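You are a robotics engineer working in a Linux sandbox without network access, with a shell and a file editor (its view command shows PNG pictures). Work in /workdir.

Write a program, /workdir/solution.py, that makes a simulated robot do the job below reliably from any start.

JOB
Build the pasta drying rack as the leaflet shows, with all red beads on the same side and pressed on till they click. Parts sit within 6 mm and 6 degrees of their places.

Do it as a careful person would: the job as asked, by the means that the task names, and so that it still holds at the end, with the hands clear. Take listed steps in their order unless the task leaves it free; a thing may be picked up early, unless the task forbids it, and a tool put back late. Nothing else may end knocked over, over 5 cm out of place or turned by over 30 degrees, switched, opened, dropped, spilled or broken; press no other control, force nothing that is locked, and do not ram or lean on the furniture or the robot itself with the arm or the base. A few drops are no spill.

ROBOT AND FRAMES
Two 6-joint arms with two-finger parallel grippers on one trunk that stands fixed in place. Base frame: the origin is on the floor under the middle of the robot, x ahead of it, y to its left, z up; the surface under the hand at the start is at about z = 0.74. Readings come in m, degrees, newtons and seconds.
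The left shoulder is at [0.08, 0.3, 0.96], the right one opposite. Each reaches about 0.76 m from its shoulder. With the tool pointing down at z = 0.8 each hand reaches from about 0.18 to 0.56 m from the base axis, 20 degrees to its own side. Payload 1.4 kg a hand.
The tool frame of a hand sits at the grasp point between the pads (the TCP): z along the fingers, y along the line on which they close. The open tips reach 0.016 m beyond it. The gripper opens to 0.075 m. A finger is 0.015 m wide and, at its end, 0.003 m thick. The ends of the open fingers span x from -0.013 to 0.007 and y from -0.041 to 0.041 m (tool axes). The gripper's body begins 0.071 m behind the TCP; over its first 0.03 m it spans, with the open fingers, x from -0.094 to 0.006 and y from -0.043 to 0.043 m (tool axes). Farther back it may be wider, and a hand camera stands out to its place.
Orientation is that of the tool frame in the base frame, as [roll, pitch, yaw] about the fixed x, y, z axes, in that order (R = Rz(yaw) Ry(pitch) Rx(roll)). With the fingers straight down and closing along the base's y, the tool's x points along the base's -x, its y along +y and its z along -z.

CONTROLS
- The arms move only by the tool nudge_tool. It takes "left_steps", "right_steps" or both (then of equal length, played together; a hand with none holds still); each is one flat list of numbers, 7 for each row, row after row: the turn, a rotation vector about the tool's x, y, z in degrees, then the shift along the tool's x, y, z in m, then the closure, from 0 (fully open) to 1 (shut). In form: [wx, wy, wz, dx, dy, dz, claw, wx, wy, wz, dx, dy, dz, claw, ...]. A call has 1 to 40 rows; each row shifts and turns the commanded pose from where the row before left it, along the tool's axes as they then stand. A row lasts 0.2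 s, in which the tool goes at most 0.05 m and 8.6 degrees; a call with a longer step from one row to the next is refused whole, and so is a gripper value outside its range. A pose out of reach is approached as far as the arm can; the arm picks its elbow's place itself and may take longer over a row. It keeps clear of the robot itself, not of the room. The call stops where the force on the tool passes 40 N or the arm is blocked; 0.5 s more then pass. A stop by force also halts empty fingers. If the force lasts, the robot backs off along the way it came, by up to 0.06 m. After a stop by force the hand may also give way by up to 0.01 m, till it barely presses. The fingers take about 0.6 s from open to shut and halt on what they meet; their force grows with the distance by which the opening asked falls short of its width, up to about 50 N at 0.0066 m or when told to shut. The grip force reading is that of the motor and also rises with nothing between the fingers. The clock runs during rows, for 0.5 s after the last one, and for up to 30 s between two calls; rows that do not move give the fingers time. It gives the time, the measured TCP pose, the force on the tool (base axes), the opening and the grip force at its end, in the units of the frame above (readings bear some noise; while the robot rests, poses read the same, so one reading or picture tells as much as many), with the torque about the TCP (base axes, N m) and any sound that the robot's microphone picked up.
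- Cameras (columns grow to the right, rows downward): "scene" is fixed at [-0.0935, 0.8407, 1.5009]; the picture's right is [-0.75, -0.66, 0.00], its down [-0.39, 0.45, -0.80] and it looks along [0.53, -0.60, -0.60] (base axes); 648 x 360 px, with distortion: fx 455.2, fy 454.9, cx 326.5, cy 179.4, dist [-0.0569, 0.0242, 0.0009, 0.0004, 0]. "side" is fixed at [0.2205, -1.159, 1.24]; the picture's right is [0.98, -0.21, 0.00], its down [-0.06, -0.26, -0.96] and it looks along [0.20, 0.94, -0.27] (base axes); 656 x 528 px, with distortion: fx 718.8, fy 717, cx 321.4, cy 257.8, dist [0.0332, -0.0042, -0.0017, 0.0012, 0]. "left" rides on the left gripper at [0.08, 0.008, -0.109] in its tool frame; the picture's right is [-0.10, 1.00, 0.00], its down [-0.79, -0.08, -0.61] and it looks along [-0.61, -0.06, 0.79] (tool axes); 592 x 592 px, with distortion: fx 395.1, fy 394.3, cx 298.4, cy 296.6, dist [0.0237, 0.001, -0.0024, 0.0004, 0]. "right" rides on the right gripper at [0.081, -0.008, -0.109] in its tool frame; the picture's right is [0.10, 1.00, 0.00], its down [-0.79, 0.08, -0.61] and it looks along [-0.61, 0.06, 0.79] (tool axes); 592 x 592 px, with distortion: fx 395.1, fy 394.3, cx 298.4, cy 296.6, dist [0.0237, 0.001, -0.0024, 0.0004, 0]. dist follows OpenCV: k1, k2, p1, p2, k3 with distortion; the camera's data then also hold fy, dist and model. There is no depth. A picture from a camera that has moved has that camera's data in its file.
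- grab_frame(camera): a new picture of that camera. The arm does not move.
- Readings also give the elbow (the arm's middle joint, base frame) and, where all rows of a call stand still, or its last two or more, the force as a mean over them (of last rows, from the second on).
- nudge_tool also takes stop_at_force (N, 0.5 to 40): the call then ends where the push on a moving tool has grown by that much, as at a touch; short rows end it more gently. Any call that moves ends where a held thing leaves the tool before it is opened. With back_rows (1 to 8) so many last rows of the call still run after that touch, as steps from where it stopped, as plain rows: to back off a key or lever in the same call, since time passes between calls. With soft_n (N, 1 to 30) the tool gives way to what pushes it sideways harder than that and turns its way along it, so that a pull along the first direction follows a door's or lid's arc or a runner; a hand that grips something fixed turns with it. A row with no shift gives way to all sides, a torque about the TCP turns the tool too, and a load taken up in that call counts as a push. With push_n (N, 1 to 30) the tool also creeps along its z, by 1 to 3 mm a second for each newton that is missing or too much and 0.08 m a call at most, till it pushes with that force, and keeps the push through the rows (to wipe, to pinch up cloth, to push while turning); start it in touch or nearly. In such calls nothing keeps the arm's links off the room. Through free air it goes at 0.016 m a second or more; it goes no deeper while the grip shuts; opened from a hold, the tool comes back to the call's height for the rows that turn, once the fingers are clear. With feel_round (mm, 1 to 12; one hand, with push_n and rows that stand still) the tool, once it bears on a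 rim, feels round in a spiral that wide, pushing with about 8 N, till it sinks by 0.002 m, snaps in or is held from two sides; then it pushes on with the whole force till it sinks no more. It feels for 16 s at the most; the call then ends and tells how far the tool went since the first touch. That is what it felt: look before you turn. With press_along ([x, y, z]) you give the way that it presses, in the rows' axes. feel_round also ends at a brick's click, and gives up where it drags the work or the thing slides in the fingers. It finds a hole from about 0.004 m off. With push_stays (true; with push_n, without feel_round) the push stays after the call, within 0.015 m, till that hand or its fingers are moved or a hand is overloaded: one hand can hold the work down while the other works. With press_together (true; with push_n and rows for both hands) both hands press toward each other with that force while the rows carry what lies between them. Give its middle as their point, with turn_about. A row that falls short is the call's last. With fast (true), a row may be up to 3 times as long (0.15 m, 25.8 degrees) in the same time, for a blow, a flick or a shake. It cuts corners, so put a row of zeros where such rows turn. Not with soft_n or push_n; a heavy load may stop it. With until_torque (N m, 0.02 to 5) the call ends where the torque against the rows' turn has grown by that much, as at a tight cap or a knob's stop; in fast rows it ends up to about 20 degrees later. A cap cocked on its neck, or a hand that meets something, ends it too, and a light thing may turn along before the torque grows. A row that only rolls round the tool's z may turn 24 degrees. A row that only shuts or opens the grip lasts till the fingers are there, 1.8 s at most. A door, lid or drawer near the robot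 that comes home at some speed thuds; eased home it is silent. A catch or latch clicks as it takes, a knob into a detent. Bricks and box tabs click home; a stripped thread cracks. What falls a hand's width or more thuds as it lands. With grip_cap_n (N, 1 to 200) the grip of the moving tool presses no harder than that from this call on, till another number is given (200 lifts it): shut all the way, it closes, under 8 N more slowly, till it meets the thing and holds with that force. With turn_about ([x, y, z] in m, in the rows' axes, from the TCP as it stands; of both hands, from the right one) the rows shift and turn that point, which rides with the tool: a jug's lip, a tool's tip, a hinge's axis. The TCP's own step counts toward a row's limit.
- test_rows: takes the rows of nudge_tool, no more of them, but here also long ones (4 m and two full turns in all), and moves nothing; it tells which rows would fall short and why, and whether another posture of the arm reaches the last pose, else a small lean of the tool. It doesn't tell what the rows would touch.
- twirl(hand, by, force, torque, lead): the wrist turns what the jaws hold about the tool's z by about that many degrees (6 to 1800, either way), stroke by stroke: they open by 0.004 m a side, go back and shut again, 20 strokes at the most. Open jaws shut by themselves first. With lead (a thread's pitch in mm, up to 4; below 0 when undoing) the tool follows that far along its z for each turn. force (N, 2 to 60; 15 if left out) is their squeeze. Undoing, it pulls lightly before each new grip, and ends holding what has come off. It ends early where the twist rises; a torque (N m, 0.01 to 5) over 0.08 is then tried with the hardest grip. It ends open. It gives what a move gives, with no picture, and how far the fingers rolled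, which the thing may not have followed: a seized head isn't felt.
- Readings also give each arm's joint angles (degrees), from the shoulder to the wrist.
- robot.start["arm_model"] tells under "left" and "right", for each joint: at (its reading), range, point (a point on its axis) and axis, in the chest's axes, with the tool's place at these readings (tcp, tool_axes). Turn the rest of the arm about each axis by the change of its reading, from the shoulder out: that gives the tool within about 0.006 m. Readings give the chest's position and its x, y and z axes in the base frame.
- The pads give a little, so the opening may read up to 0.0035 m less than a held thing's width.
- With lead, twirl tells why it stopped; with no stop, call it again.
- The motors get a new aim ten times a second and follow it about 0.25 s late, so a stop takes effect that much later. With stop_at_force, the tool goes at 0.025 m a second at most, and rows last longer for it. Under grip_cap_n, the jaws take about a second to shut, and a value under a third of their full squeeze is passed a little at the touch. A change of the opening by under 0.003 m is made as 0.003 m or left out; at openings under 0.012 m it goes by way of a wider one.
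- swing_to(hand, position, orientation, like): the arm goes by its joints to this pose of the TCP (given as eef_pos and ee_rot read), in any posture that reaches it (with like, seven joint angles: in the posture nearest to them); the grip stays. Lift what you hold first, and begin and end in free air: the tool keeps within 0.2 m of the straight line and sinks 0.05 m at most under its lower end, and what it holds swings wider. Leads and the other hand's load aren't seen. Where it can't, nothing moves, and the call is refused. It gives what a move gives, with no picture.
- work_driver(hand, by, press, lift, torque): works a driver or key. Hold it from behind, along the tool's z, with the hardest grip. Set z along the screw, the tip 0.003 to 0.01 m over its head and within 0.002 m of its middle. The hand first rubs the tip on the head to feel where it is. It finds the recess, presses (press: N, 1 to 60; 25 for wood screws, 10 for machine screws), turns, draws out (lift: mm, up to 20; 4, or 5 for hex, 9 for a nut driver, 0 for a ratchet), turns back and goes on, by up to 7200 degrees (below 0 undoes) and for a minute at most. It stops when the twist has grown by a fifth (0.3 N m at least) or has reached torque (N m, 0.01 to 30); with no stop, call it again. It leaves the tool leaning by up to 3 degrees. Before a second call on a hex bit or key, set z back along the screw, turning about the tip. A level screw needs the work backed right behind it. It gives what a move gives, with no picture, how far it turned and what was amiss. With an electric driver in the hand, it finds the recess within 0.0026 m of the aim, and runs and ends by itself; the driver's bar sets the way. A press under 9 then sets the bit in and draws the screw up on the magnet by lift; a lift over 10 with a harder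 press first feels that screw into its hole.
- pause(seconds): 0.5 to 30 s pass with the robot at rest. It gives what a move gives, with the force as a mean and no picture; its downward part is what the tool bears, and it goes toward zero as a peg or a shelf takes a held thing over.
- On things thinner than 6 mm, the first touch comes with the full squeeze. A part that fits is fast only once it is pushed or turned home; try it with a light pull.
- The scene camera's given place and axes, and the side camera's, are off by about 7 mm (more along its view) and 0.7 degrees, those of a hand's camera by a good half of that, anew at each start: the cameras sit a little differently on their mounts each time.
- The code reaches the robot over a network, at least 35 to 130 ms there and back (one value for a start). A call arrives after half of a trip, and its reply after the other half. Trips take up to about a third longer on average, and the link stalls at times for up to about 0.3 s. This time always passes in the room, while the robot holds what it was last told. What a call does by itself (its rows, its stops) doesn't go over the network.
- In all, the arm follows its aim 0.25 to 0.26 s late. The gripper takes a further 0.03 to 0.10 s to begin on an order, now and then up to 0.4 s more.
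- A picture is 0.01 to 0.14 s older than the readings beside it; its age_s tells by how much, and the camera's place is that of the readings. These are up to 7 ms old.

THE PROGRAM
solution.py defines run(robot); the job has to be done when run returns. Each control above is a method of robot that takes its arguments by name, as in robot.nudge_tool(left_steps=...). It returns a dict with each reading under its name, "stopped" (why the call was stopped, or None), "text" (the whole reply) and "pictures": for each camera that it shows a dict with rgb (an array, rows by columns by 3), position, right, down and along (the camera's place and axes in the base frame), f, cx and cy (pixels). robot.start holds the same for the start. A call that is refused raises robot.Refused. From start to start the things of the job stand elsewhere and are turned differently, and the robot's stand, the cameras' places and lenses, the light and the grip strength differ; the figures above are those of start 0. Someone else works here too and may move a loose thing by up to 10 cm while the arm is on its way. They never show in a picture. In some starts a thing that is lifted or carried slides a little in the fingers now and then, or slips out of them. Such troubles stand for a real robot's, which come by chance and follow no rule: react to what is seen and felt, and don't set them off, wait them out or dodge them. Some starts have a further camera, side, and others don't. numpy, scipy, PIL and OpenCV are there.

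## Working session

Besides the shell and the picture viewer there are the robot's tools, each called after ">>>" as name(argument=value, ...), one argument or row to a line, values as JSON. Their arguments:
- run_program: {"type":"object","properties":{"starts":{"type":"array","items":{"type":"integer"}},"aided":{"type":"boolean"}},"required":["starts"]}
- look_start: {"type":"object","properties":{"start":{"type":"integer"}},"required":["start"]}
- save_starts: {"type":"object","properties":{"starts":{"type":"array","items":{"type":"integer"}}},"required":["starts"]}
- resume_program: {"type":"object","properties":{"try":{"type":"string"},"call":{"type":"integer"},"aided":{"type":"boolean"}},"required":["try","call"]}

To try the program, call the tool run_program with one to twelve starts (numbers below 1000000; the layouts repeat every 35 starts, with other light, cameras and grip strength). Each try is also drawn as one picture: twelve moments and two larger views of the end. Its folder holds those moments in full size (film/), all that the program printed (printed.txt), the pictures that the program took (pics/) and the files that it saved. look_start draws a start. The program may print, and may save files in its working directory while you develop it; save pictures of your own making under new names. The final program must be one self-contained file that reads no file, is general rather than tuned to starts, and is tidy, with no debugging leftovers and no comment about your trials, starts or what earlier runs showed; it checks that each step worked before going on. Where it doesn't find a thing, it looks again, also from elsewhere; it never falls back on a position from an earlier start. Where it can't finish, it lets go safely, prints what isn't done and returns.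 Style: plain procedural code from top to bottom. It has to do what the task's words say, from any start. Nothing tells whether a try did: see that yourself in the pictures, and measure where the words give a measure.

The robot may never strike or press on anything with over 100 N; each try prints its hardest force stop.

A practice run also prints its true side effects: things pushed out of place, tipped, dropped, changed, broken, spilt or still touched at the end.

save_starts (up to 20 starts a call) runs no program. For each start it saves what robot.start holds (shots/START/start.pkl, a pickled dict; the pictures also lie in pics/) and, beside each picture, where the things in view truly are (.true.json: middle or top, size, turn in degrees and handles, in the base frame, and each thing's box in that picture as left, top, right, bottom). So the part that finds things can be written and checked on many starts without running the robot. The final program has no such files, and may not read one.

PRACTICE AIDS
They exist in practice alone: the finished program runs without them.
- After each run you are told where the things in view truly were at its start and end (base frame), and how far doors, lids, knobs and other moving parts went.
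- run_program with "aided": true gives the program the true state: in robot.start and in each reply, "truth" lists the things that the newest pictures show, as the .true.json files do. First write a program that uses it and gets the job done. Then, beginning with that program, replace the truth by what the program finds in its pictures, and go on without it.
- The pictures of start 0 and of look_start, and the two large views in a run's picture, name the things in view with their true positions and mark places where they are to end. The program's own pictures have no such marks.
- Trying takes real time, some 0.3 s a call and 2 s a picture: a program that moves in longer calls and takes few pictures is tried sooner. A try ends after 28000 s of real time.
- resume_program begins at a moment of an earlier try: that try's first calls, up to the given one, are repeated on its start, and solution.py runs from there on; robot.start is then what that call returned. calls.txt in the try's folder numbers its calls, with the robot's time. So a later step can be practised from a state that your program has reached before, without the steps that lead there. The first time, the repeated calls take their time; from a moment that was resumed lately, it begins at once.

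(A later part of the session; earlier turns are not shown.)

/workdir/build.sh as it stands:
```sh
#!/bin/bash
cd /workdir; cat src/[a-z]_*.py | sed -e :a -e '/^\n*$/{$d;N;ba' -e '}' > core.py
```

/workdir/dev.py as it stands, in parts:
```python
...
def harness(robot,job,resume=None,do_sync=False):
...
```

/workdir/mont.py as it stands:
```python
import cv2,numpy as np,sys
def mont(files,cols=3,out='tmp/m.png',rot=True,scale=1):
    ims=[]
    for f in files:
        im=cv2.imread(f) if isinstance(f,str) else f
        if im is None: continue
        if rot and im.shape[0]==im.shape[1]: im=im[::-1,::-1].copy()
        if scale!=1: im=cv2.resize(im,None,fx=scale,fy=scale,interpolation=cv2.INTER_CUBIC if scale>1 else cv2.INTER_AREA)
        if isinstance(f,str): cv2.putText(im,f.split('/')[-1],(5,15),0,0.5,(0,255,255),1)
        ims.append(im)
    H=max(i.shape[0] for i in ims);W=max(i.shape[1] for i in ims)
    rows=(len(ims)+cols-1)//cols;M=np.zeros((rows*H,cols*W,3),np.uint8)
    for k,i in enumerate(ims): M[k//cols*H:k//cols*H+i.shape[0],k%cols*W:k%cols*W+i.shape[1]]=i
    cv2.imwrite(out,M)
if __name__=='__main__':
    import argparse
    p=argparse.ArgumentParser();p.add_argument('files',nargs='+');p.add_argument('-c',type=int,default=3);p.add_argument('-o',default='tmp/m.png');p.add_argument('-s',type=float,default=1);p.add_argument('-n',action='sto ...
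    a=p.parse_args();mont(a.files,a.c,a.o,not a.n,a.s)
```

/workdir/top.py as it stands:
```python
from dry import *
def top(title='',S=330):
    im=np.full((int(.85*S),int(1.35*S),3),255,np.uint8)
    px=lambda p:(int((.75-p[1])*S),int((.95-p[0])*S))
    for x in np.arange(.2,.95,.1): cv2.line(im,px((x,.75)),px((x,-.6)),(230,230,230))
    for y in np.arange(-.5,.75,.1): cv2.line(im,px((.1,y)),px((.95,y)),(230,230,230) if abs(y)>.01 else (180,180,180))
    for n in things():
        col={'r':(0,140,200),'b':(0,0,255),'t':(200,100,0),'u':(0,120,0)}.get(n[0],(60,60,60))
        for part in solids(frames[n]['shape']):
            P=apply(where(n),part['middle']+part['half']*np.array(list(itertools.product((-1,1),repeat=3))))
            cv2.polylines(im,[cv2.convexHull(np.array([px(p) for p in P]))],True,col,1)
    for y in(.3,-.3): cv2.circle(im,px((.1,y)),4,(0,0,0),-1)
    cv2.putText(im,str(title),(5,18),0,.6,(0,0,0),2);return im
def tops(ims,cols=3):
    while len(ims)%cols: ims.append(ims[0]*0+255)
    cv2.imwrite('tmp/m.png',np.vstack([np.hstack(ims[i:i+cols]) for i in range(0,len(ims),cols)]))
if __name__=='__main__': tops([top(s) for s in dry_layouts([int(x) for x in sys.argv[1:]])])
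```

View /workdir/tmp/m.png

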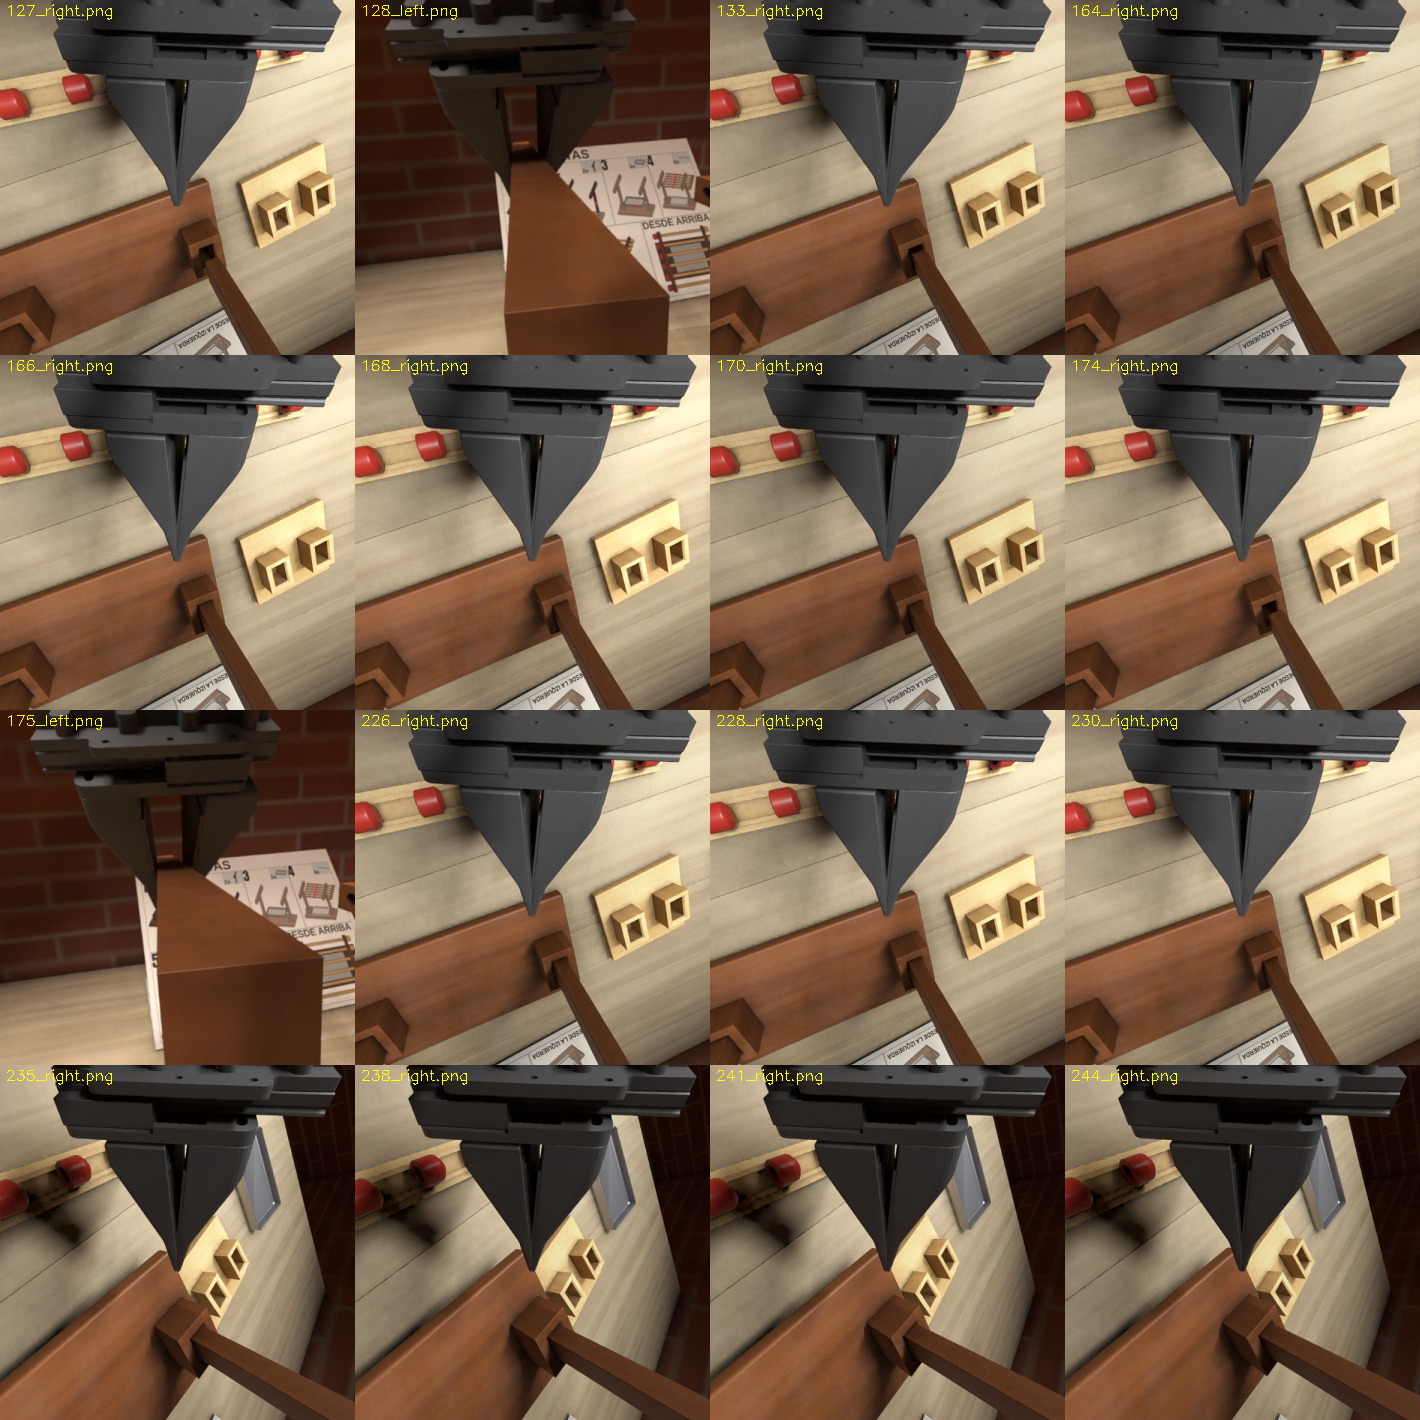

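View /workdir/runs/053_start170/film.png

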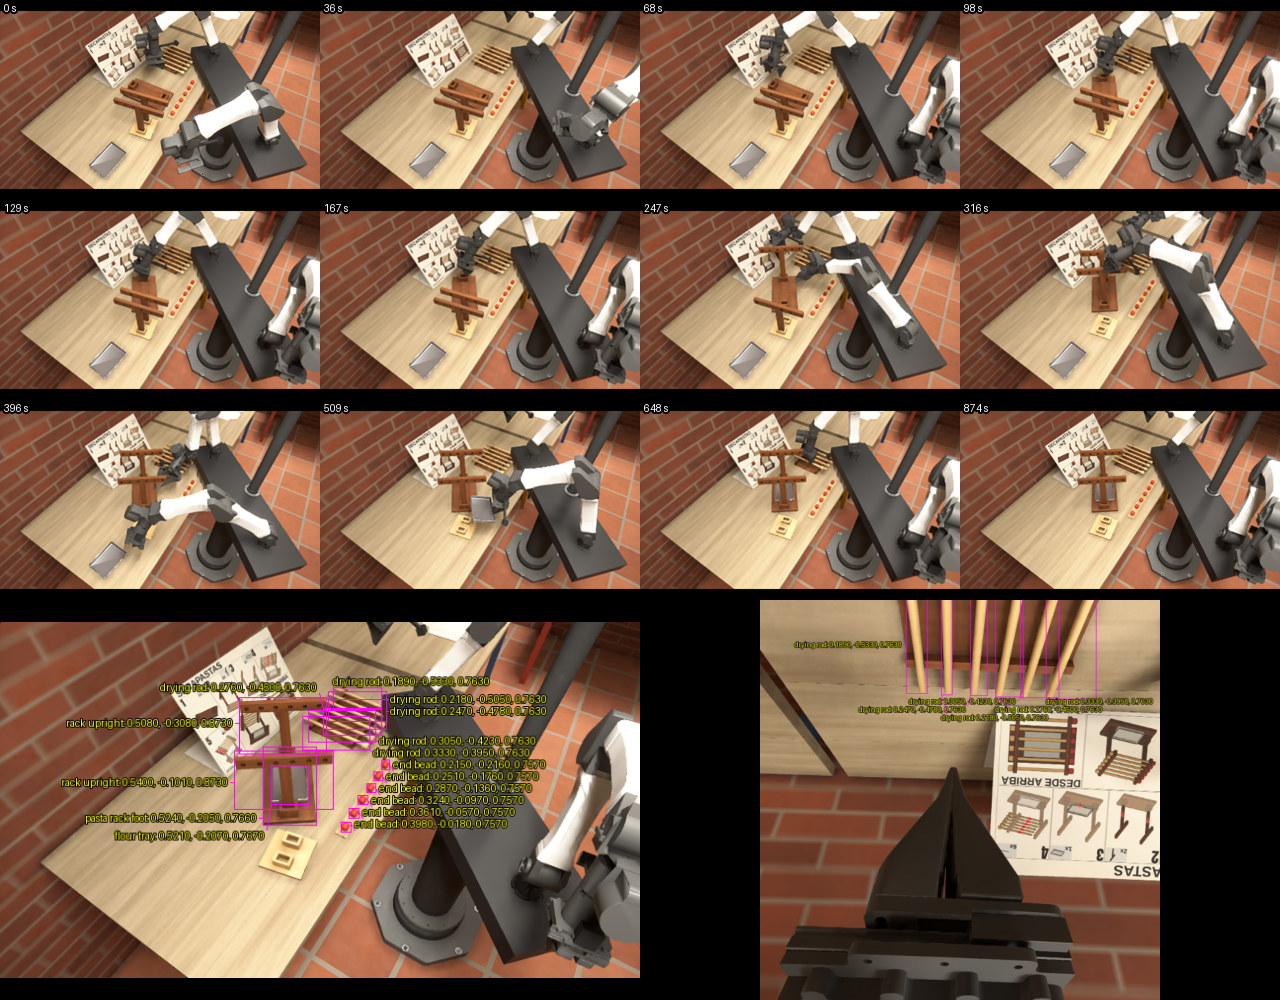

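```bash
cd /workdir && cp final.py final_053.py && cp -r src src_053 && cat t4.py dry.py devtools.py; tail -12 runs/053_start170/calls.txt
```

```text
from top import *
def why(options,width,ignore=()):
    res=[];around={h:obstacles(h,ignore,False) for h in HANDS};F=hand_balls(width)
    for cost,hand,poses,plan in list(options):
        f=[joints_for(hand,T) for T in poses];r=min(x[1] for x in f)
        if r>2:
            g=[gaps(arm_balls(hand,q,F),around[hand]) for q,_ in f];j=int(np.argmin([x.min() for x in g]))
            res.append((g[j].min(),j,int(g[j].argmin())-len(g[j]),r,f[j][0].round(0),poses[j][:3,3],poses[j][:3,2]))
    res.sort(key=lambda e:-e[0]);print(' options',len(res))
    for e in res[:N]: print('  gap %.3f at %d ball %d room %.0f'%e[:4],*e[4:])
    if STOP: raise SystemExit
STOP=True
_ch=core.choose
def ch(options,width,ignore=(),most=np.inf):
    options=list(options)
    try: return _ch(options,width,ignore,most)
    except NoWay: (most==np.inf and why(options,width,ignore));raise
core.choose=ch
N=3
if __name__=='__main__':
    for s in dry_layouts([int(x) for x in sys.argv[2:]]):
        try: dry_job(s,sys.argv[1])
        except SystemExit: print(s,'stopped');pickle.dump(belief(),open('tmp/stop%d.pkl'%s,'wb'))
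"""Runs the steps without a robot, to test the planning."""
from dev import *
def at(hand,q): arms[hand]['q']=q-joint_errors(hand,q-joint_errors(hand,q))
core.glide=lambda hand,path:at(hand,path[-1])
def settle_(hand,goal,tol,point=np.eye(4),tries=0): at(hand,joints_for(hand,goal@inverse(point))[0]);return True
core.settle=settle_
def fingers(hand,w): arms[hand]['width']=w;arms[hand]['closure']=1-w/.075
core.set_fingers=fingers
core.pinch=lambda hand,name,w:fingers(hand,w)
core.look=lambda *a:[]
core.checkpoint=lambda *a:None
LOG=[]
core.log=lambda *a:LOG.append(a)
_travel=core.travel
def travel_(hand,*a):
    if not held(hand): arms[hand]['width']=(1-arms[hand]['closure'])*.075
    _travel(hand,*a)
core.travel=travel_
core.press_on=lambda rod:True;core.gauge_rods=lambda n:None
_miss=core.miss_of
def miss_(name,T,point=np.eye(4)):
    m=_miss(name,T,point)
    if frames[name].get('bars')==2 and frames[name]['parent']=='foot': frames[name]['pose']=inverse(where(frames[name]['parent']))@rod_place(frames[name]['hole']);return m*0
    return m
core.miss_of=miss_
core.doubt=lambda *a:np.zeros(6)
_lg=core.let_go
def lg(hand,name,parent,*a):
    _lg(hand,name,parent,*a)
    if 'upright' in name: frames[name]['pose'][2,3]=.018
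core.let_go=lg
VIEWS=[False]
_tv=core.take_view
def tv(hand,*a,**k):
    if VIEWS[0]: return _tv(hand,*a,**k)
    if len(a)>1: at(hand,PARK[hand])
core.take_view=tv
def dry_layouts(which=None):
    for s in layouts():
        if which and s not in which: continue
        F=where('foot')[:3,3];a=-40 if s==30 else 0
        put('stand',None,on_table(F[0],F[1],a)@shift(.2 if abs(heading(where('foot'))%180-90)<30 else .22,0,0),spread(1,1));put('leaflet','stand',LEAN,spread(1,1),LEAFLET)
        for h in HANDS: arms[h]['q']=PARK[h].copy();arms[h]['width']=0;arms[h]['closure']=1
        state['cov']*=.05;state['reply']={'left_ft_force':0,'right_ft_force':0}
        core.mark_table()
        yield s
def dry_job(s,only=None):
    out=[];t=time.time()
    steps=[('F',core.set_up_foot,()),('U',core.fit_upright,(-1,)),('U',core.fit_upright,(1,)),('T',core.place_tray,(3.5,3.5))]+[('R',core.fit_rod,(i,)) for i in range(6)]+[('B',core.fit_bead,(i,)) for i in range(6)]
    for tag,f,a in steps:
        if only and tag not in only: continue
        LOG.clear()
        try: f(*a);err=''
        except Failed as e:
            err='!'+[x.name for x in traceback.extract_tb(e.__traceback__)][-2][:9]+':'+str(e)[:9]
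            if tag in 'FU': out.append(tag+err);break
            for h in HANDS:
                if held(h): frames[held(h)]['lost']=True;frames[[n for n in frames if frames[n]['parent']==h and frames[n]['shape']][0]]['parent']=None
                at(h,PARK[h]);arms[h]['way out']=None
            if tag=='R':
                n=rod_in(a[0]) or max((n for n in RODS if 'hole' not in frames[n]),key=lambda n:where(n)[1,3]);frames[n]['bars']=2;put(n,'foot',inverse(where('foot'))@rod_place(a[0]),spread(1,1));frames[n]['hole']=a[0]
            if tag=='B':
                n=max((n for n in BEADS if frames[n]['parent'] not in RODS),key=lambda n:where(n)[1,3]);r=rod_in(a[0]);put(n,r,inverse(where(r))@bead_place(r),spread(1,1))
        c=[x[1] for x in LOG if x[0]=='choose']
        if tag=='F': out.append('(%.2f %.2f %d)'%(*where('foot')[:2,3],heading(where('foot'))%180))
        out.append(tag+('/'.join('%.1f'%x for x in c) +str([x[1] for x in LOG if x[0]=='tilt']) if tag=='T' else '%.0f'%max(c) if c else '-')+'h'*any(x[0]=='spin' and x[2]==HALFWAY for x in LOG)+err)
    print(s,' '.join(out),'%.0fs'%(time.time()-t),flush=True)
if __name__=='__main__':
    which=[int(x) for x in sys.argv[2:]]
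    for s in dry_layouts(which): dry_job(s,sys.argv[1])
import core,cv2,numpy as np,pickle
from core import *
np.set_printoptions(precision=2,suppress=True,linewidth=200)
def overlay(picture,names=None,s=2,robot=False,gain=1):
    im=cv2.resize(picture['rgb'][:,:,::-1],None,fx=s,fy=s,interpolation=cv2.INTER_CUBIC)
    if gain!=1: im=(255*(im/255.)**(1/gain)).astype(np.uint8)
    names=things() if names is None else names
    C=inverse(where(picture['camera']));rb,balls=robot_screens()
    poses={n:C@where(n) for n in names}
    E=visible_edges(picture,poses,rb+screens_of(n for n in things() if n not in names),balls) if names else {}
    def dots(uv,col):
        for u in uv: cv2.circle(im,(int((u[0]+.5)*s*16-8),int((u[1]+.5)*s*16-8)),9,col,-1,cv2.LINE_AA,4)
    for n in E: dots(project(picture['lens'],apply(poses[n],E[n][0])),(0,255,0))
    if robot:
        for T,part in rb:
            X=apply(C@T,edge_points([part],C@T,picture['lens'])[0]);dots(project(picture['lens'],X[X[:,2]>.01]),(255,255,0))
    return im
def sheet(ims,cols,out='tmp/m.png',scale=1):
    from mont import mont
    mont(ims,cols,out,True,scale)
def put_truth(truth,sig=1):
    n={}
    for t in truth:
        k=t['name'];i=n[k]=n.get(k,-1)+1;x,y,z=t['centre'];d=spread([2*sig,2*sig,.5],[.2,.2,sig])
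        if 'foot' in k: put('foot',None,on_table(x,y,t['yaw']),d,FOOT)
        if 'tray' in k: put('tray',None,on_table(x,y,t['yaw']),d,TRAY)
        if 'upright' in k: put('upright %d'%i,None,on_table(x,y,t['yaw'],.012),spread([2*sig,2*sig,.5],2),UPRIGHT)
        if 'rod' in k: put('rod %d'%i,None,on_table(x,y,t['yaw']+90,.023)@shift(-.12,0,0),d,ROD)
        if 'bead' in k: put('bead %d'%i,None,on_table(x,y,(t['yaw']+90)%180-180,.017),d,BEAD)
def load_start(s):
    import json,glob
    class R: start=pickle.load(open(f'/workdir/shots/{s}/start.pkl','rb'))
    begin(R);return R.start,json.load(open(glob.glob(f'/workdir/shots/{s}/pics/*scene.true.json')[0]))['things']

SURVEYS={7:'016',10:'016',0:'017',1:'017',4:'017',13:'017',15:'017',19:'017',27:'017',30:'017',44:'017',53:'017'}
def load_survey(s):
    S,P,E=pickle.load(open(f'/workdir/runs/{SURVEYS[s]}_start{s}/log.pkl','rb'))
    class R: start=S
    begin(R)
    for p in P: p['tones']=np.sqrt(p['rgb'].astype(np.float32)+10)*10
    return S,P,E

def load_close():
    L=pickle.load(open('/workdir/runs/005_start1/log.pkl','rb'))
    S=dict(L[0]['r']);S['pictures']={}
    S['pictures']={'right':L[0]['pic']}
    S2=dict(L[16]['r']);S2['pictures']={'left':L[16]['pic']}
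    class R: start=S
    begin(R)
    pic=L[16]['pic'];u,_,v=np.linalg.svd(np.column_stack([pic['right'],pic['down'],pic['along']]))
    state['lenses']['left']=state['lenses']['right']
    put('left camera','left',inverse(read_pose(S2,'left'))@pose(u@v,pic['position']),spread(3,.4))
    P=[]
    for x in L[:27]:
        P.append({'camera':x['cam']+' camera','lens':state['lenses'][x['cam']],'rgb':x['pic']['rgb'],'tones':np.sqrt(x['pic']['rgb'].astype(np.float32)+10)*10,
          'posture':{h:(read_joints(x['r'],h),np.zeros(6),x['r'][h+'_width']) for h in HANDS}})
    return L[27]['truth'],P
def crop(picture,name,s=4,pad=12,gain=1,names=None,box=None,dots=True):
    T=inverse(where(picture['camera']))@where(name)
    X=edge_points(frames[name]['shape'],T,picture['lens'])[0]
    if box is not None: X=np.array(box)*MM
    uv=project(picture['lens'],apply(T,X));a=np.maximum(uv.min(0)-pad,0).astype(int);b=np.minimum(uv.max(0)+pad,picture['lens']['size']).astype(int)
    im=overlay(picture,names if dots else [],s,gain=gain)[a[1]*s:b[1]*s,a[0]*s:b[0]*s]
    return im[::-1,::-1].copy() if picture['camera'][0] in 'lr' else im

def versus(truth):
    out={}
    for t in truth:
        k=[w for w in('foot','tray','upright','rod','bead') if w in t['name']][0]
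        off={'foot':(0,0,.026),'tray':(0,0,.009),'upright':(0,0,.115),'rod':(.12,0,0),'bead':(0,0,0)}[k]
        c=[apply(where(n),off)-t['centre'] for n in things() if n.startswith(k)]
        if c: out.setdefault(k,[]).append(min(c,key=length)*1000)
    return ' '.join('%s(%s)'%(k[:4],','.join('%.0f'%x for x in max(v,key=length))) for k,v in out.items())

def put_layout(E,sd=1):
    T={k:[t for t in E if k in t['name']] for k in('foot','upright','rod','bead','tray')}
    mid=lambda k:np.mean([t['centre'] for t in T[k]],0)[:2]
    put_found('foot',on_table(*mid('foot'),T['foot'][0]['yaw']));put_found('holder',on_table(*mid('upright'),T['upright'][0]['yaw']))
    if T['tray']: put_found('tray',on_table(*mid('tray'),T['tray'][0]['yaw']))
    put_found('cradle',on_table(*mid('rod'),T['rod'][0]['yaw']+90)@shift(.007,0,0))
    b=np.array([t['centre'] for t in T['bead']]);d=b[b[:,1].argmin()]-b[b[:,1].argmax()];put_found('strip',on_table(*mid('bead'),math.atan2(d[1],d[0])/DEG))
    for k in('foot','holder','cradle','strip','tray'):
        if k in frames: pl=frames[k]['place'];state['cov'][pl,pl]=np.diag(spread([sd,sd,.3],[.03,.03,.4*sd])**2)
def layouts():
    import os,json,glob
    seen=set()
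    for s in sorted(int(x) for x in os.listdir('/workdir/shots')):
        if not os.path.exists(f'/workdir/shots/{s}/start.pkl') or s%35 in seen: continue
        th={(t['name'],tuple(t['centre'])):t for f in glob.glob(f'/workdir/shots/{s}/pics/*.true.json') for t in json.load(open(f))['things']}
        if len(th)<15: print('few',s,len(th));continue
        seen.add(s%35);load_start(s);put_layout(list(th.values()));yield s
277 854.5 s nudge_tool
278 855.9 s nudge_tool
279 856.0 s grab_frame
280 857.3 s nudge_tool
281 858.5 s nudge_tool
282 859.8 s nudge_tool
283 861.0 s nudge_tool
284 862.2 s nudge_tool
285 864.0 s nudge_tool
286 865.6 s nudge_tool
287 867.8 s nudge_tool
288 874.3 s nudge_tool
```

```bash
cd /workdir && cat > mkrun.sh <<'E'
#!/bin/bash
# solution.py = a stub that imports the development harness from /workdir; $1 = body of run
cd /workdir; ./build.sh
cat > solution.py <<F
import sys
sys.path.insert(0,'/workdir')
open('/workdir/core.py').read()
from dev import *
def run(robot): ${1:-harness(robot,whole)}
F
python -c "import solution"
E
chmod +x mkrun.sh && ./mkrun.sh "harness(robot,lambda:whole(0,5))" && cat solution.py
```

```text
import sys
sys.path.insert(0,'/workdir')
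open('/workdir/core.py').read()
from dev import *
def run(robot): harness(robot,lambda:whole(0,5))
```

>>> run_program(
  starts=[169,170,173],
  aided=true,
)

```text
start 169: the program ran to its end; ended at 608 s after 246 calls; force stops 0; side effects: none; picture: runs/054_start169/film.png
truly, at the start (base frame, m): pasta rack foot middle [0.565, 0.137, 0.766], turned -92.0 degrees; flour tray middle [0.621, 0.613, 0.749], turned 117.0 degrees; rack upright middle [0.607, 0.412, 0.867], turned -75.0 degrees; rack upright middle [0.623, 0.35, 0.867], turned -75.0 degrees; drying rod middle [0.512, -0.049, 0.763], turned -97.0 degrees; drying rod middle [0.508, -0.089, 0.763], turned -97.0 degrees; drying rod middle [0.503, -0.129, 0.763], turned -97.0 degrees; drying rod middle [0.498, -0.168, 0.763], turned -97.0 degrees; drying rod middle [0.494, -0.208, 0.763], turned -97.0 degrees; drying rod middle [0.489, -0.248, 0.763], turned -97.0 degrees; end bead middle [0.41, 0.385, 0.757], turned 172.0 degrees; end bead middle [0.403, 0.331, 0.757], turned 172.0 degrees; end bead middle [0.397, 0.277, 0.757], turned 172.0 degrees; end bead middle [0.39, 0.224, 0.757], turned 172.0 degrees; end bead middle [0.383, 0.17, 0.757], turned 172.0 degrees; end bead middle [0.377, 0.117, 0.757], turned -7.0 degrees
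truly, at the end (base frame, m): pasta rack foot middle [0.587, 0.137, 0.766], turned -91.0 degrees; flour tray middle [0.589, 0.137, 0.767], turned 89.0 degrees; rack upright middle [0.585, 0.034, 0.873], turned -91.0 degrees; rack upright middle [0.589, 0.242, 0.873], turned -91.0 degrees; drying rod middle [0.687, 0.135, 0.972], turned -2.0 degrees; drying rod middle [0.508, -0.089, 0.763], turned -97.0 degrees; drying rod middle [0.503, -0.129, 0.763], turned -97.0 degrees; drying rod middle [0.498, -0.168, 0.763], turned -97.0 degrees; drying rod middle [0.494, -0.208, 0.763], turned -97.0 degrees; drying rod middle [0.489, -0.248, 0.763], turned -97.0 degrees; end bead middle [0.41, 0.385, 0.757], turned 172.0 degrees; end bead middle [0.403, 0.331, 0.757], turned 172.0 degrees; end bead middle [0.397, 0.277, 0.757], turned 172.0 degrees; end bead middle [0.39, 0.224, 0.757], turned 172.0 degrees; end bead middle [0.383, 0.17, 0.757], turned 172.0 degrees; end bead middle [0.377, 0.117, 0.757], turned -7.0 degrees

start 170: the program ran to its end; ended at 953 s after 314 calls; force stops 0; side effects: none; picture: runs/054_start170/film.png
truly, at the start (base frame, m): pasta rack foot middle [0.502, -0.191, 0.766], turned -41.0 degrees; flour tray middle [0.767, 0.169, 0.749], turned 41.0 degrees; rack upright middle [0.584, 0.053, 0.867], turned -123.0 degrees; rack upright middle [0.549, 0.0, 0.867], turned -123.0 degrees; drying rod middle [0.334, -0.395, 0.763], turned -136.0 degrees; drying rod middle [0.305, -0.423, 0.763], turned -136.0 degrees; drying rod middle [0.276, -0.45, 0.763], turned -136.0 degrees; drying rod middle [0.247, -0.478, 0.763], turned -136.0 degrees; drying rod middle [0.218, -0.505, 0.763], turned -136.0 degrees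; drying rod middle [0.189, -0.533, 0.763], turned -136.0 degrees; end bead middle [0.398, -0.018, 0.757], turned 137.0 degrees; end bead middle [0.361, -0.057, 0.757], turned 137.0 degrees; end bead middle [0.324, -0.097, 0.757], turned 137.0 degrees; end bead middle [0.287, -0.136, 0.757], turned 137.0 degrees; end bead middle [0.251, -0.176, 0.757], turned 137.0 degrees; end bead middle [0.215, -0.216, 0.757], turned -42.0 degrees
truly, at the end (base frame, m): pasta rack foot middle [0.523, -0.203, 0.766], turned -99.0 degrees; flour tray middle [0.52, -0.206, 0.767], turned 82.0 degrees; rack upright middle [0.538, -0.1, 0.873], turned -98.0 degrees; rack upright middle [0.508, -0.307, 0.873], turned -98.0 degrees; drying rod middle [0.334, -0.395, 0.763], turned -136.0 degrees; drying rod middle [0.305, -0.422, 0.763], turned -136.0 degrees; drying rod middle [0.276, -0.45, 0.763], turned -136.0 degrees; drying rod middle [0.247, -0.478, 0.763], turned -136.0 degrees; drying rod middle [0.218, -0.505, 0.763], turned -136.0 degrees; drying rod middle [0.189, -0.533, 0.763], turned -136.0 degrees; end bead middle [0.398, -0.018, 0.757], turned 137.0 degrees; end bead middle [0.361, -0.057, 0.757], turned 137.0 degrees; end bead middle [0.324, -0.097, 0.757], turned 137.0 degrees; end bead middle [0.287, -0.136, 0.757], turned 137.0 degrees; end bead middle [0.251, -0.176, 0.757], turned 137.0 degrees; end bead middle [0.215, -0.216, 0.757], turned -42.0 degrees
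Trying again, as there is no free way for the right arm.
Trying again, as the rod 5 is not seen where it should be.
Trying again, as there is no free way for the right arm.
Trying again, as there is no free way for the right arm.
Trying again, as there is no free way for the right arm.
Trying again, as there is no free way for the right arm.
Trying again, as there is no free way for the right arm.
The right hand is not clear: the arm was stopped: right hand out of reach, approached as far as the arm can.

start 173: the program ran to its end; ended at 544 s after 234 calls; force stops 0; side effects: none; picture: runs/054_start173/film.png
truly, at the start (base frame, m): pasta rack foot middle [0.499, 0.057, 0.766], turned -97.0 degrees; flour tray middle [0.507, 0.49, 0.749], turned -3.0 degrees; rack upright middle [0.558, 0.326, 0.867], turned -84.0 degrees; rack upright middle [0.565, 0.263, 0.867], turned -84.0 degrees; drying rod middle [0.493, -0.184, 0.763], turned -82.0 degrees; drying rod middle [0.499, -0.223, 0.763], turned -82.0 degrees; drying rod middle [0.504, -0.263, 0.763], turned -82.0 degrees; drying rod middle [0.51, -0.302, 0.763], turned -82.0 degrees; drying rod middle [0.516, -0.342, 0.763], turned -82.0 degrees; drying rod middle [0.521, -0.382, 0.763], turned -82.0 degrees; end bead middle [0.368, 0.307, 0.757], turned 175.0 degrees; end bead middle [0.363, 0.253, 0.757], turned 175.0 degrees; end bead middle [0.359, 0.199, 0.757], turned 175.0 degrees; end bead middle [0.354, 0.145, 0.757], turned 175.0 degrees; end bead middle [0.35, 0.091, 0.757], turned 175.0 degrees; end bead middle [0.347, 0.037, 0.757], turned -4.0 degrees
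truly, at the end (base frame, m): pasta rack foot middle [0.555, 0.047, 0.766], turned -92.0 degrees; flour tray middle [0.555, 0.046, 0.767], turned -92.0 degrees; rack upright middle [0.559, 0.152, 0.873], turned -92.0 degrees; rack upright middle [0.552, -0.055, 0.873], turned -92.0 degrees; drying rod middle [0.656, 0.045, 0.972], turned -2.0 degrees; drying rod middle [0.499, -0.223, 0.763], turned -82.0 degrees; drying rod middle [0.504, -0.263, 0.763], turned -82.0 degrees; drying rod middle [0.51, -0.302, 0.763], turned -82.0 degrees; drying rod middle [0.515, -0.342, 0.763], turned -82.0 degrees; drying rod middle [0.521, -0.382, 0.763], turned -82.0 degrees; end bead middle [0.368, 0.307, 0.757], turned 175.0 degrees; end bead middle [0.363, 0.253, 0.757], turned 175.0 degrees; end bead middle [0.359, 0.199, 0.757], turned 175.0 degrees; end bead middle [0.354, 0.145, 0.757], turned 175.0 degrees; end bead middle [0.35, 0.091, 0.757], turned 175.0 degrees; end bead middle [0.347, 0.037, 0.757], turned -4.0 degrees
```

```bash
cd /workdir && cp final_053.py solution.py && grep -n "STEP" runs/054_start173/out.txt && sed -n '/STEP 2/,/STEP 4/p' runs/054_start173/out.txt | cut -c1-170
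```

```text
1:0 STEP 0 survey
9:15 STEP 1 set_up_foot
20:29 STEP 2 fit_upright -1
47:72 STEP 3 fit_upright 1
73:131 STEP 4 place_tray 3.5 3.5 4 4.5
102:168 STEP 5 fit_rod 0
29 STEP 2 fit_upright -1
29 choose 0.49 101
31   look l holder:0.85/400 d0.9/0.1 upright1:0.90/112 d0.1/0.2
33   look l holder:0.77/415 d0.1/0.0 upright1:0.83/162 d0.1/0.0
37   look l holder:0.71/626 d0.0/0.0 upright1:0.77/297 d0.1/0.0
38   width 0.0157
40   look l upright1:0.77/297 d0.3/0.1
40 choose 0.01 1
47   look rl upright1:0.87/130,0.58/295 d0.7/0.3 foot:0.74/242,0.00/0 d0.6/0.0
52   look r upright1:0.90/133 d0.4/0.1 foot:0.76/237 d0.2/0.0
52   42 [-0.4 -1.2 40.3 -0.4  0.2 -0. ]
56   look r upright1:0.90/136 d0.0/0.0 foot:0.79/235 d0.2/0.0
56   37 [-0.1  0.4 36.9 -0.4  0.2  0.1]
58   look r upright1:0.95/122 d0.0/0.0 foot:0.78/235 d0.2/0.0
58   32 [-0.5  0.2 33.3 -0.4  0.2  0.2]
62   look r upright1:0.96/114 d0.1/0.0 foot:0.77/233 d0.2/0.0
62   26 [-0.2  0.1 27.2 -0.2 -0.2  0.3]
64   look r upright1:0.96/114 d0.1/0.0 foot:0.77/236 d0.2/0.0
64   12 [-0.6 -0.  11.7 -0.1 -0.   0.1]
66   look r upright1:0.96/107 d0.4/0.1 foot:0.75/236 d0.1/0.0
66   0 [-0.1  0.8  4.4  0.   0.  -0. ]
68   wide upright 1 1 0.62 0.95
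68   look r upright1:0.95/107 d3.9/1.2 foot:0.76/235 d0.1/0.0
68   -6 [-0.4  0.8  3.9 -0.2  0.2 -0.2]
72   look rl foot:0.82/340,0.61/114 d0.1/0.0 upright1:0.95/105,0.61/114 d1.7/0.5
72 upright [-0.5  0.6  2.3  0.  -0.2 -0.1]
72 CK step 2 t=171 cpu=27
72 STEP 3 fit_upright 1
72 choose 0.25 64
74   look l holder:0.94/99 d0.1/0.0 upright0:0.94/99 d0.0/0.0
76   look l holder:0.94/115 d0.1/0.0 upright0:0.94/115 d0.1/0.0
81   look l holder:0.88/124 d0.1/0.0 upright0:0.88/124 d0.0/0.0
82   width 0.0157
84   look l upright0:0.80/105 d0.4/0.1
84 choose 0.01 1
90   look rl upright0:0.96/133,0.94/105 d0.5/0.1 foot:0.90/288,0.78/31 d0.7/0.1
94   look r upright0:0.94/156 d0.1/0.0 foot:0.91/264 d0.1/0.0
94   42 [ 0.1 -0.7 41.3 -0.3  0.1  0.2]
101   look r upright0:0.96/159 d0.1/0.0 foot:0.93/259 d0.1/0.0
101   37 [-0.4 -0.1 37.4 -0.6  0.3  0.2]
108   look r upright0:0.94/147 d0.1/0.0 foot:0.92/256 d0.1/0.0
108   32 [ 0.7  0.6 32.8 -0.6  0.1  0.3]
121   look r upright0:0.95/142 d0.0/0.0 foot:0.94/254 d0.0/0.0
121   26 [-1.   1.1 27.  -0.7  0.3  0.6]
123   look r upright0:0.96/134 d0.3/0.1 foot:0.90/255 d0.0/0.0
123   12 [-0.4  0.6 10.4 -0.   0.1 -0.3]
125   look r upright0:0.95/128 d0.1/0.0 foot:0.90/256 d0.1/0.0
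125   0 [-0.9  1.1  0.5  0.   0.2 -0. ]
127   look r upright0:0.95/129 d0.2/0.0 foot:0.91/256 d0.0/0.0
127   -6 [-0.6  1.   0.4  0.3 -0.  -0. ]
131   look rl foot:0.94/381,0.89/214 d0.0/0.1 upright0:0.95/127,0.88/113 d0.9/0.6
131 upright [-0.6  1.  -0.5 -0.3 -0.1  0. ]
131 CK step 3 t=272 cpu=41
131 STEP 4 place_tray 3.5 3.5 4 4.5
```

```bash
cd /workdir && sed -n '/STEP 5/,$p' runs/054_start170/out.txt | cut -c1-200 | head -60; grep -E "site|lag" runs/054_start170/out.txt runs/054_start169/out.txt
```

```text
248 STEP 5 fit_rod 0
248 choose 3.85 2045
254   look r cradle:0.84/778 d1.1/0.1 rod5:0.93/180 d0.1/0.0
256   look r cradle:0.85/672 d0.2/0.0 rod5:0.92/182 d0.1/0.0
259   look r cradle:0.81/583 d0.2/0.0 rod5:0.87/183 d0.1/0.0
261   width 0.0106
263   look r rod5:0.85/115 d0.9/0.5
263 choose 2.32 7
263 spin -30 88
264 TROUBLE there is no free way for the right arm
264 CK trouble t=601 cpu=139
264 choose 2.32 7
264 spin -30 88
272   look rl rod5:0.78/148,0.63/62 d6.6/3.4 foot:0.56/186,0.78/378 d0.7/0.2 upright0:0.53/48,0.78/378 d0.1/0.5
277   wide rod 5 1 0.21 0.69
277   look rl rod5:0.77/147,0.69/62 d8.0/5.4 foot:0.69/203,0.78/392 d0.4/0.1 upright0:0.85/61,0.78/392 d0.0/0.1
277   doubt [0.5 0.7]
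278   doubt [0.5 0.5]
278   surprise 15.5
281   wide rod 5 1 0.17 0.65
281   look rl rod5:0.63/142,0.66/65 d10.5/7.0 foot:0.73/239,0.80/390 d0.1/0.0 upright0:0.87/85,0.80/390 d0.0/0.0
281   doubt [0.4 0.5]
281   doubt [0.4 0.5]
281   surprise 19.8
284   look rl rod5:0.12/139,0.28/53 d0.0/0.0 foot:0.69/316,0.77/392 d0.0/0.0 upright0:0.92/99,0.77/392 d0.0/0.0
284 TROUBLE the rod 5 is not seen where it should be
284 CK trouble t=708 cpu=179
285 choose 4.44 7
285 spin -30 88
287 TROUBLE there is no free way for the right arm
287 CK trouble t=745 cpu=214
287 choose 4.44 7
287 spin -30 88
288 TROUBLE there is no free way for the right arm
288 CK trouble t=776 cpu=246
288 choose 4.44 7
288 spin -30 88
289 TROUBLE there is no free way for the right arm
289 CK trouble t=808 cpu=280
289 choose 4.44 7
289 spin -30 88
290 TROUBLE there is no free way for the right arm
290 CK trouble t=839 cpu=313
290 choose 4.44 7
290 spin -30 88
291 TROUBLE there is no free way for the right arm
291 CK trouble t=871 cpu=346
291 choose 4.44 7
291 spin -30 88
292 TROUBLE there is no free way for the right arm
292 CK trouble t=902 cpu=377
292 FAILED there is no free way for the right arm ['whole', 'attempt', 'attempt', 'fit_rod', 'start_rod', 'go', 'travel']
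292 CK failed t=902 cpu=377
296   wide rod 5 4 0.0 0.65
296   look r rod5:0.62/147 d15.7/11.5
312    >> right hand out of reach, approached as far as the arm can: row 5 (row 5: the arm would meet the robot's body; short by 0.006 m and 0.0 degrees)
314 CK end t=953 cpu=378
runs/054_start170/out.txt:15 site 13076.7 3.95 [ 0.53 -0.21] 78
runs/054_start170/out.txt:26   lag [28. -2.] 68
runs/054_start170/out.txt:30 site 6.82 3.89 [ 0.53 -0.21] 78
runs/054_start170/out.txt:39   lag [ 9. -4.] 68
runs/054_start170/out.txt:43 site 5.3 3.87 [ 0.53 -0.21] 78
runs/054_start170/out.txt:52   lag [ 9. -3.] 68
runs/054_start170/out.txt:56 site 5.27 3.86 [ 0.53 -0.21] 78
runs/054_start170/out.txt:65   lag [ 9. -4.] 69
runs/054_start170/out.txt:69 site 5.41 3.87 [ 0.53 -0.21] 78
runs/054_start170/out.txt:78   lag [ 9. -5.] 68
runs/054_start170/out.txt:199   lag [ 1. -3.] 25
runs/054_start170/out.txt:212   lag [-0. -2.] 19
runs/054_start169/out.txt:17 site 2.76 1.46 [0.59 0.14] 88
runs/054_start169/out.txt:27   lag [17.  4.] 62
runs/054_start169/out.txt:32 site 1.42 1.41 [0.6  0.13] 88
```

```bash
cd /workdir; grep -rIl -iE "11:23|you have until|deadline" --include=*.txt --include=*.md --include=*.json . 2>/dev/null | head; ls -la --time-style=full-iso runs/054_start170/out.txt runs/054_start170/film.png runs/053_start177/film.png runs/053_start165/film.png
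```

```text
-rw-r--r-- 1 agent agent 1702567 1970-01-01 00:00:00.000000000 +0000 runs/053_start165/film.png
-rw-r--r-- 1 agent agent 1735239 1970-01-01 00:00:00.000000000 +0000 runs/053_start177/film.png
-rw-r--r-- 1 agent agent 1589494 1970-01-01 00:00:00.000000000 +0000 runs/054_start170/film.png
-rw-r--r-- 1 agent agent    7632 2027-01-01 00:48:40.658066877 +0000 runs/054_start170/out.txt
```

```bash
cd /workdir && python - <<'E'
import cv2
from mont import mont
r='runs/053_start173/'
f=[cv2.resize(cv2.imread(r+'film/'+n)[40:260,130:460],None,fx=1.8,fy=1.8,interpolation=cv2.INTER_CUBIC) for n in('08_349s.png','09_413s.png','10_506s.png')]
print(cv2.imread(r+'film/08_349s.png').shape)
mont(f+[r+'pics/236_left.png',r+'pics/246_side.png',r+'pics/247_scene.png'],3,'tmp/m.png',True,0.8)
E
cat v2.py; python v2.py 2>/dev/null | head -1; ls runs/054_start170/looks | sort -n | tail -22 | tr '\n' ' '; ls runs/054_start169/ck* runs/054_start170/ck* | tr '\n' ' '
```

```text
(400, 640, 3)
# v2.py RUN:n ... : overlays from several runs
import sys
from dev import *
if os.path.exists('tmp/m.png'): os.remove('tmp/m.png')
ims=[];S=520
for a in sys.argv[1:]:
    run,n=a.split(':');p=load_look(run.replace('.','_start'),int(n))
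    im=overlay(p,s=2,gain=1.3);im=im[::-1,::-1].copy() if p['camera'][:3] in('lef','rig') else im
    f=S/max(im.shape);im=cv2.resize(im,None,fx=f,fy=f,interpolation=cv2.INTER_AREA);b=np.zeros((S,S,3),np.uint8);b[:im.shape[0],:im.shape[1]]=im[:S,:S]
    cv2.putText(b,a+p['camera'][:2],(3,18),0,.6,(255,255,255),2);ims.append(b)
c=2 if len(ims) in(2,4) else min(3,len(ims))
while len(ims)%c: ims.append(ims[0]*0)
cv2.imwrite('tmp/m.png',np.vstack([np.hstack(ims[i:i+c]) for i in range(0,len(ims),c)]))
225.pkl 228.pkl 230.pkl 234.pkl 237.pkl 240.pkl 247.pkl 248.pkl 254.pkl 256.pkl 259.pkl 263.pkl 271.pkl 272.pkl 276.pkl 277.pkl 278.pkl 280.pkl 281.pkl 283.pkl 284.pkl 296.pkl runs/054_start169/ck_127.pkl runs/054_start169/ck_165.pkl runs/054_start169/ck_17.pkl runs/054_start169/ck_246.pkl runs/054_start169/ck_32.pkl runs/054_start169/ck_74.pkl runs/054_start170/ck_129.pkl runs/054_start170/ck_15.pkl runs/054_start170/ck_186.pkl runs/054_start170/ck_248.pkl runs/054_start170/ck_264.pkl runs/054_start170/ck_284.pkl runs/054_start170/ck_287.pkl runs/054_start170/ck_288.pkl runs/054_start170/ck_289.pkl runs/054_start170/ck_290.pkl runs/054_start170/ck_291.pkl runs/054_start170/ck_292.pkl runs/054_start170/ck_314.pkl runs/054_start170/ck_82.pkl 
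```

```bash
cd /workdir && python v2.py 054.170:263 054.170:271 054.170:272 054.170:277 054.170:281 054.170:284 && mv tmp/m.png tmp/m2.png && python - <<'E'
import cv2
from mont import mont
r='runs/053_start173/'
f=[cv2.resize(cv2.imread(r+'film/'+n)[40:260,130:460],None,fx=1.8,fy=1.8,interpolation=cv2.INTER_CUBIC) for n in('08_349s.png','09_413s.png','10_506s.png')]
mont(f+[r+'pics/236_left.png',r+'pics/246_side.png',r+'pics/247_scene.png'],3,'tmp/m.png',True,0.8)
E
```

```text
(no output)
```

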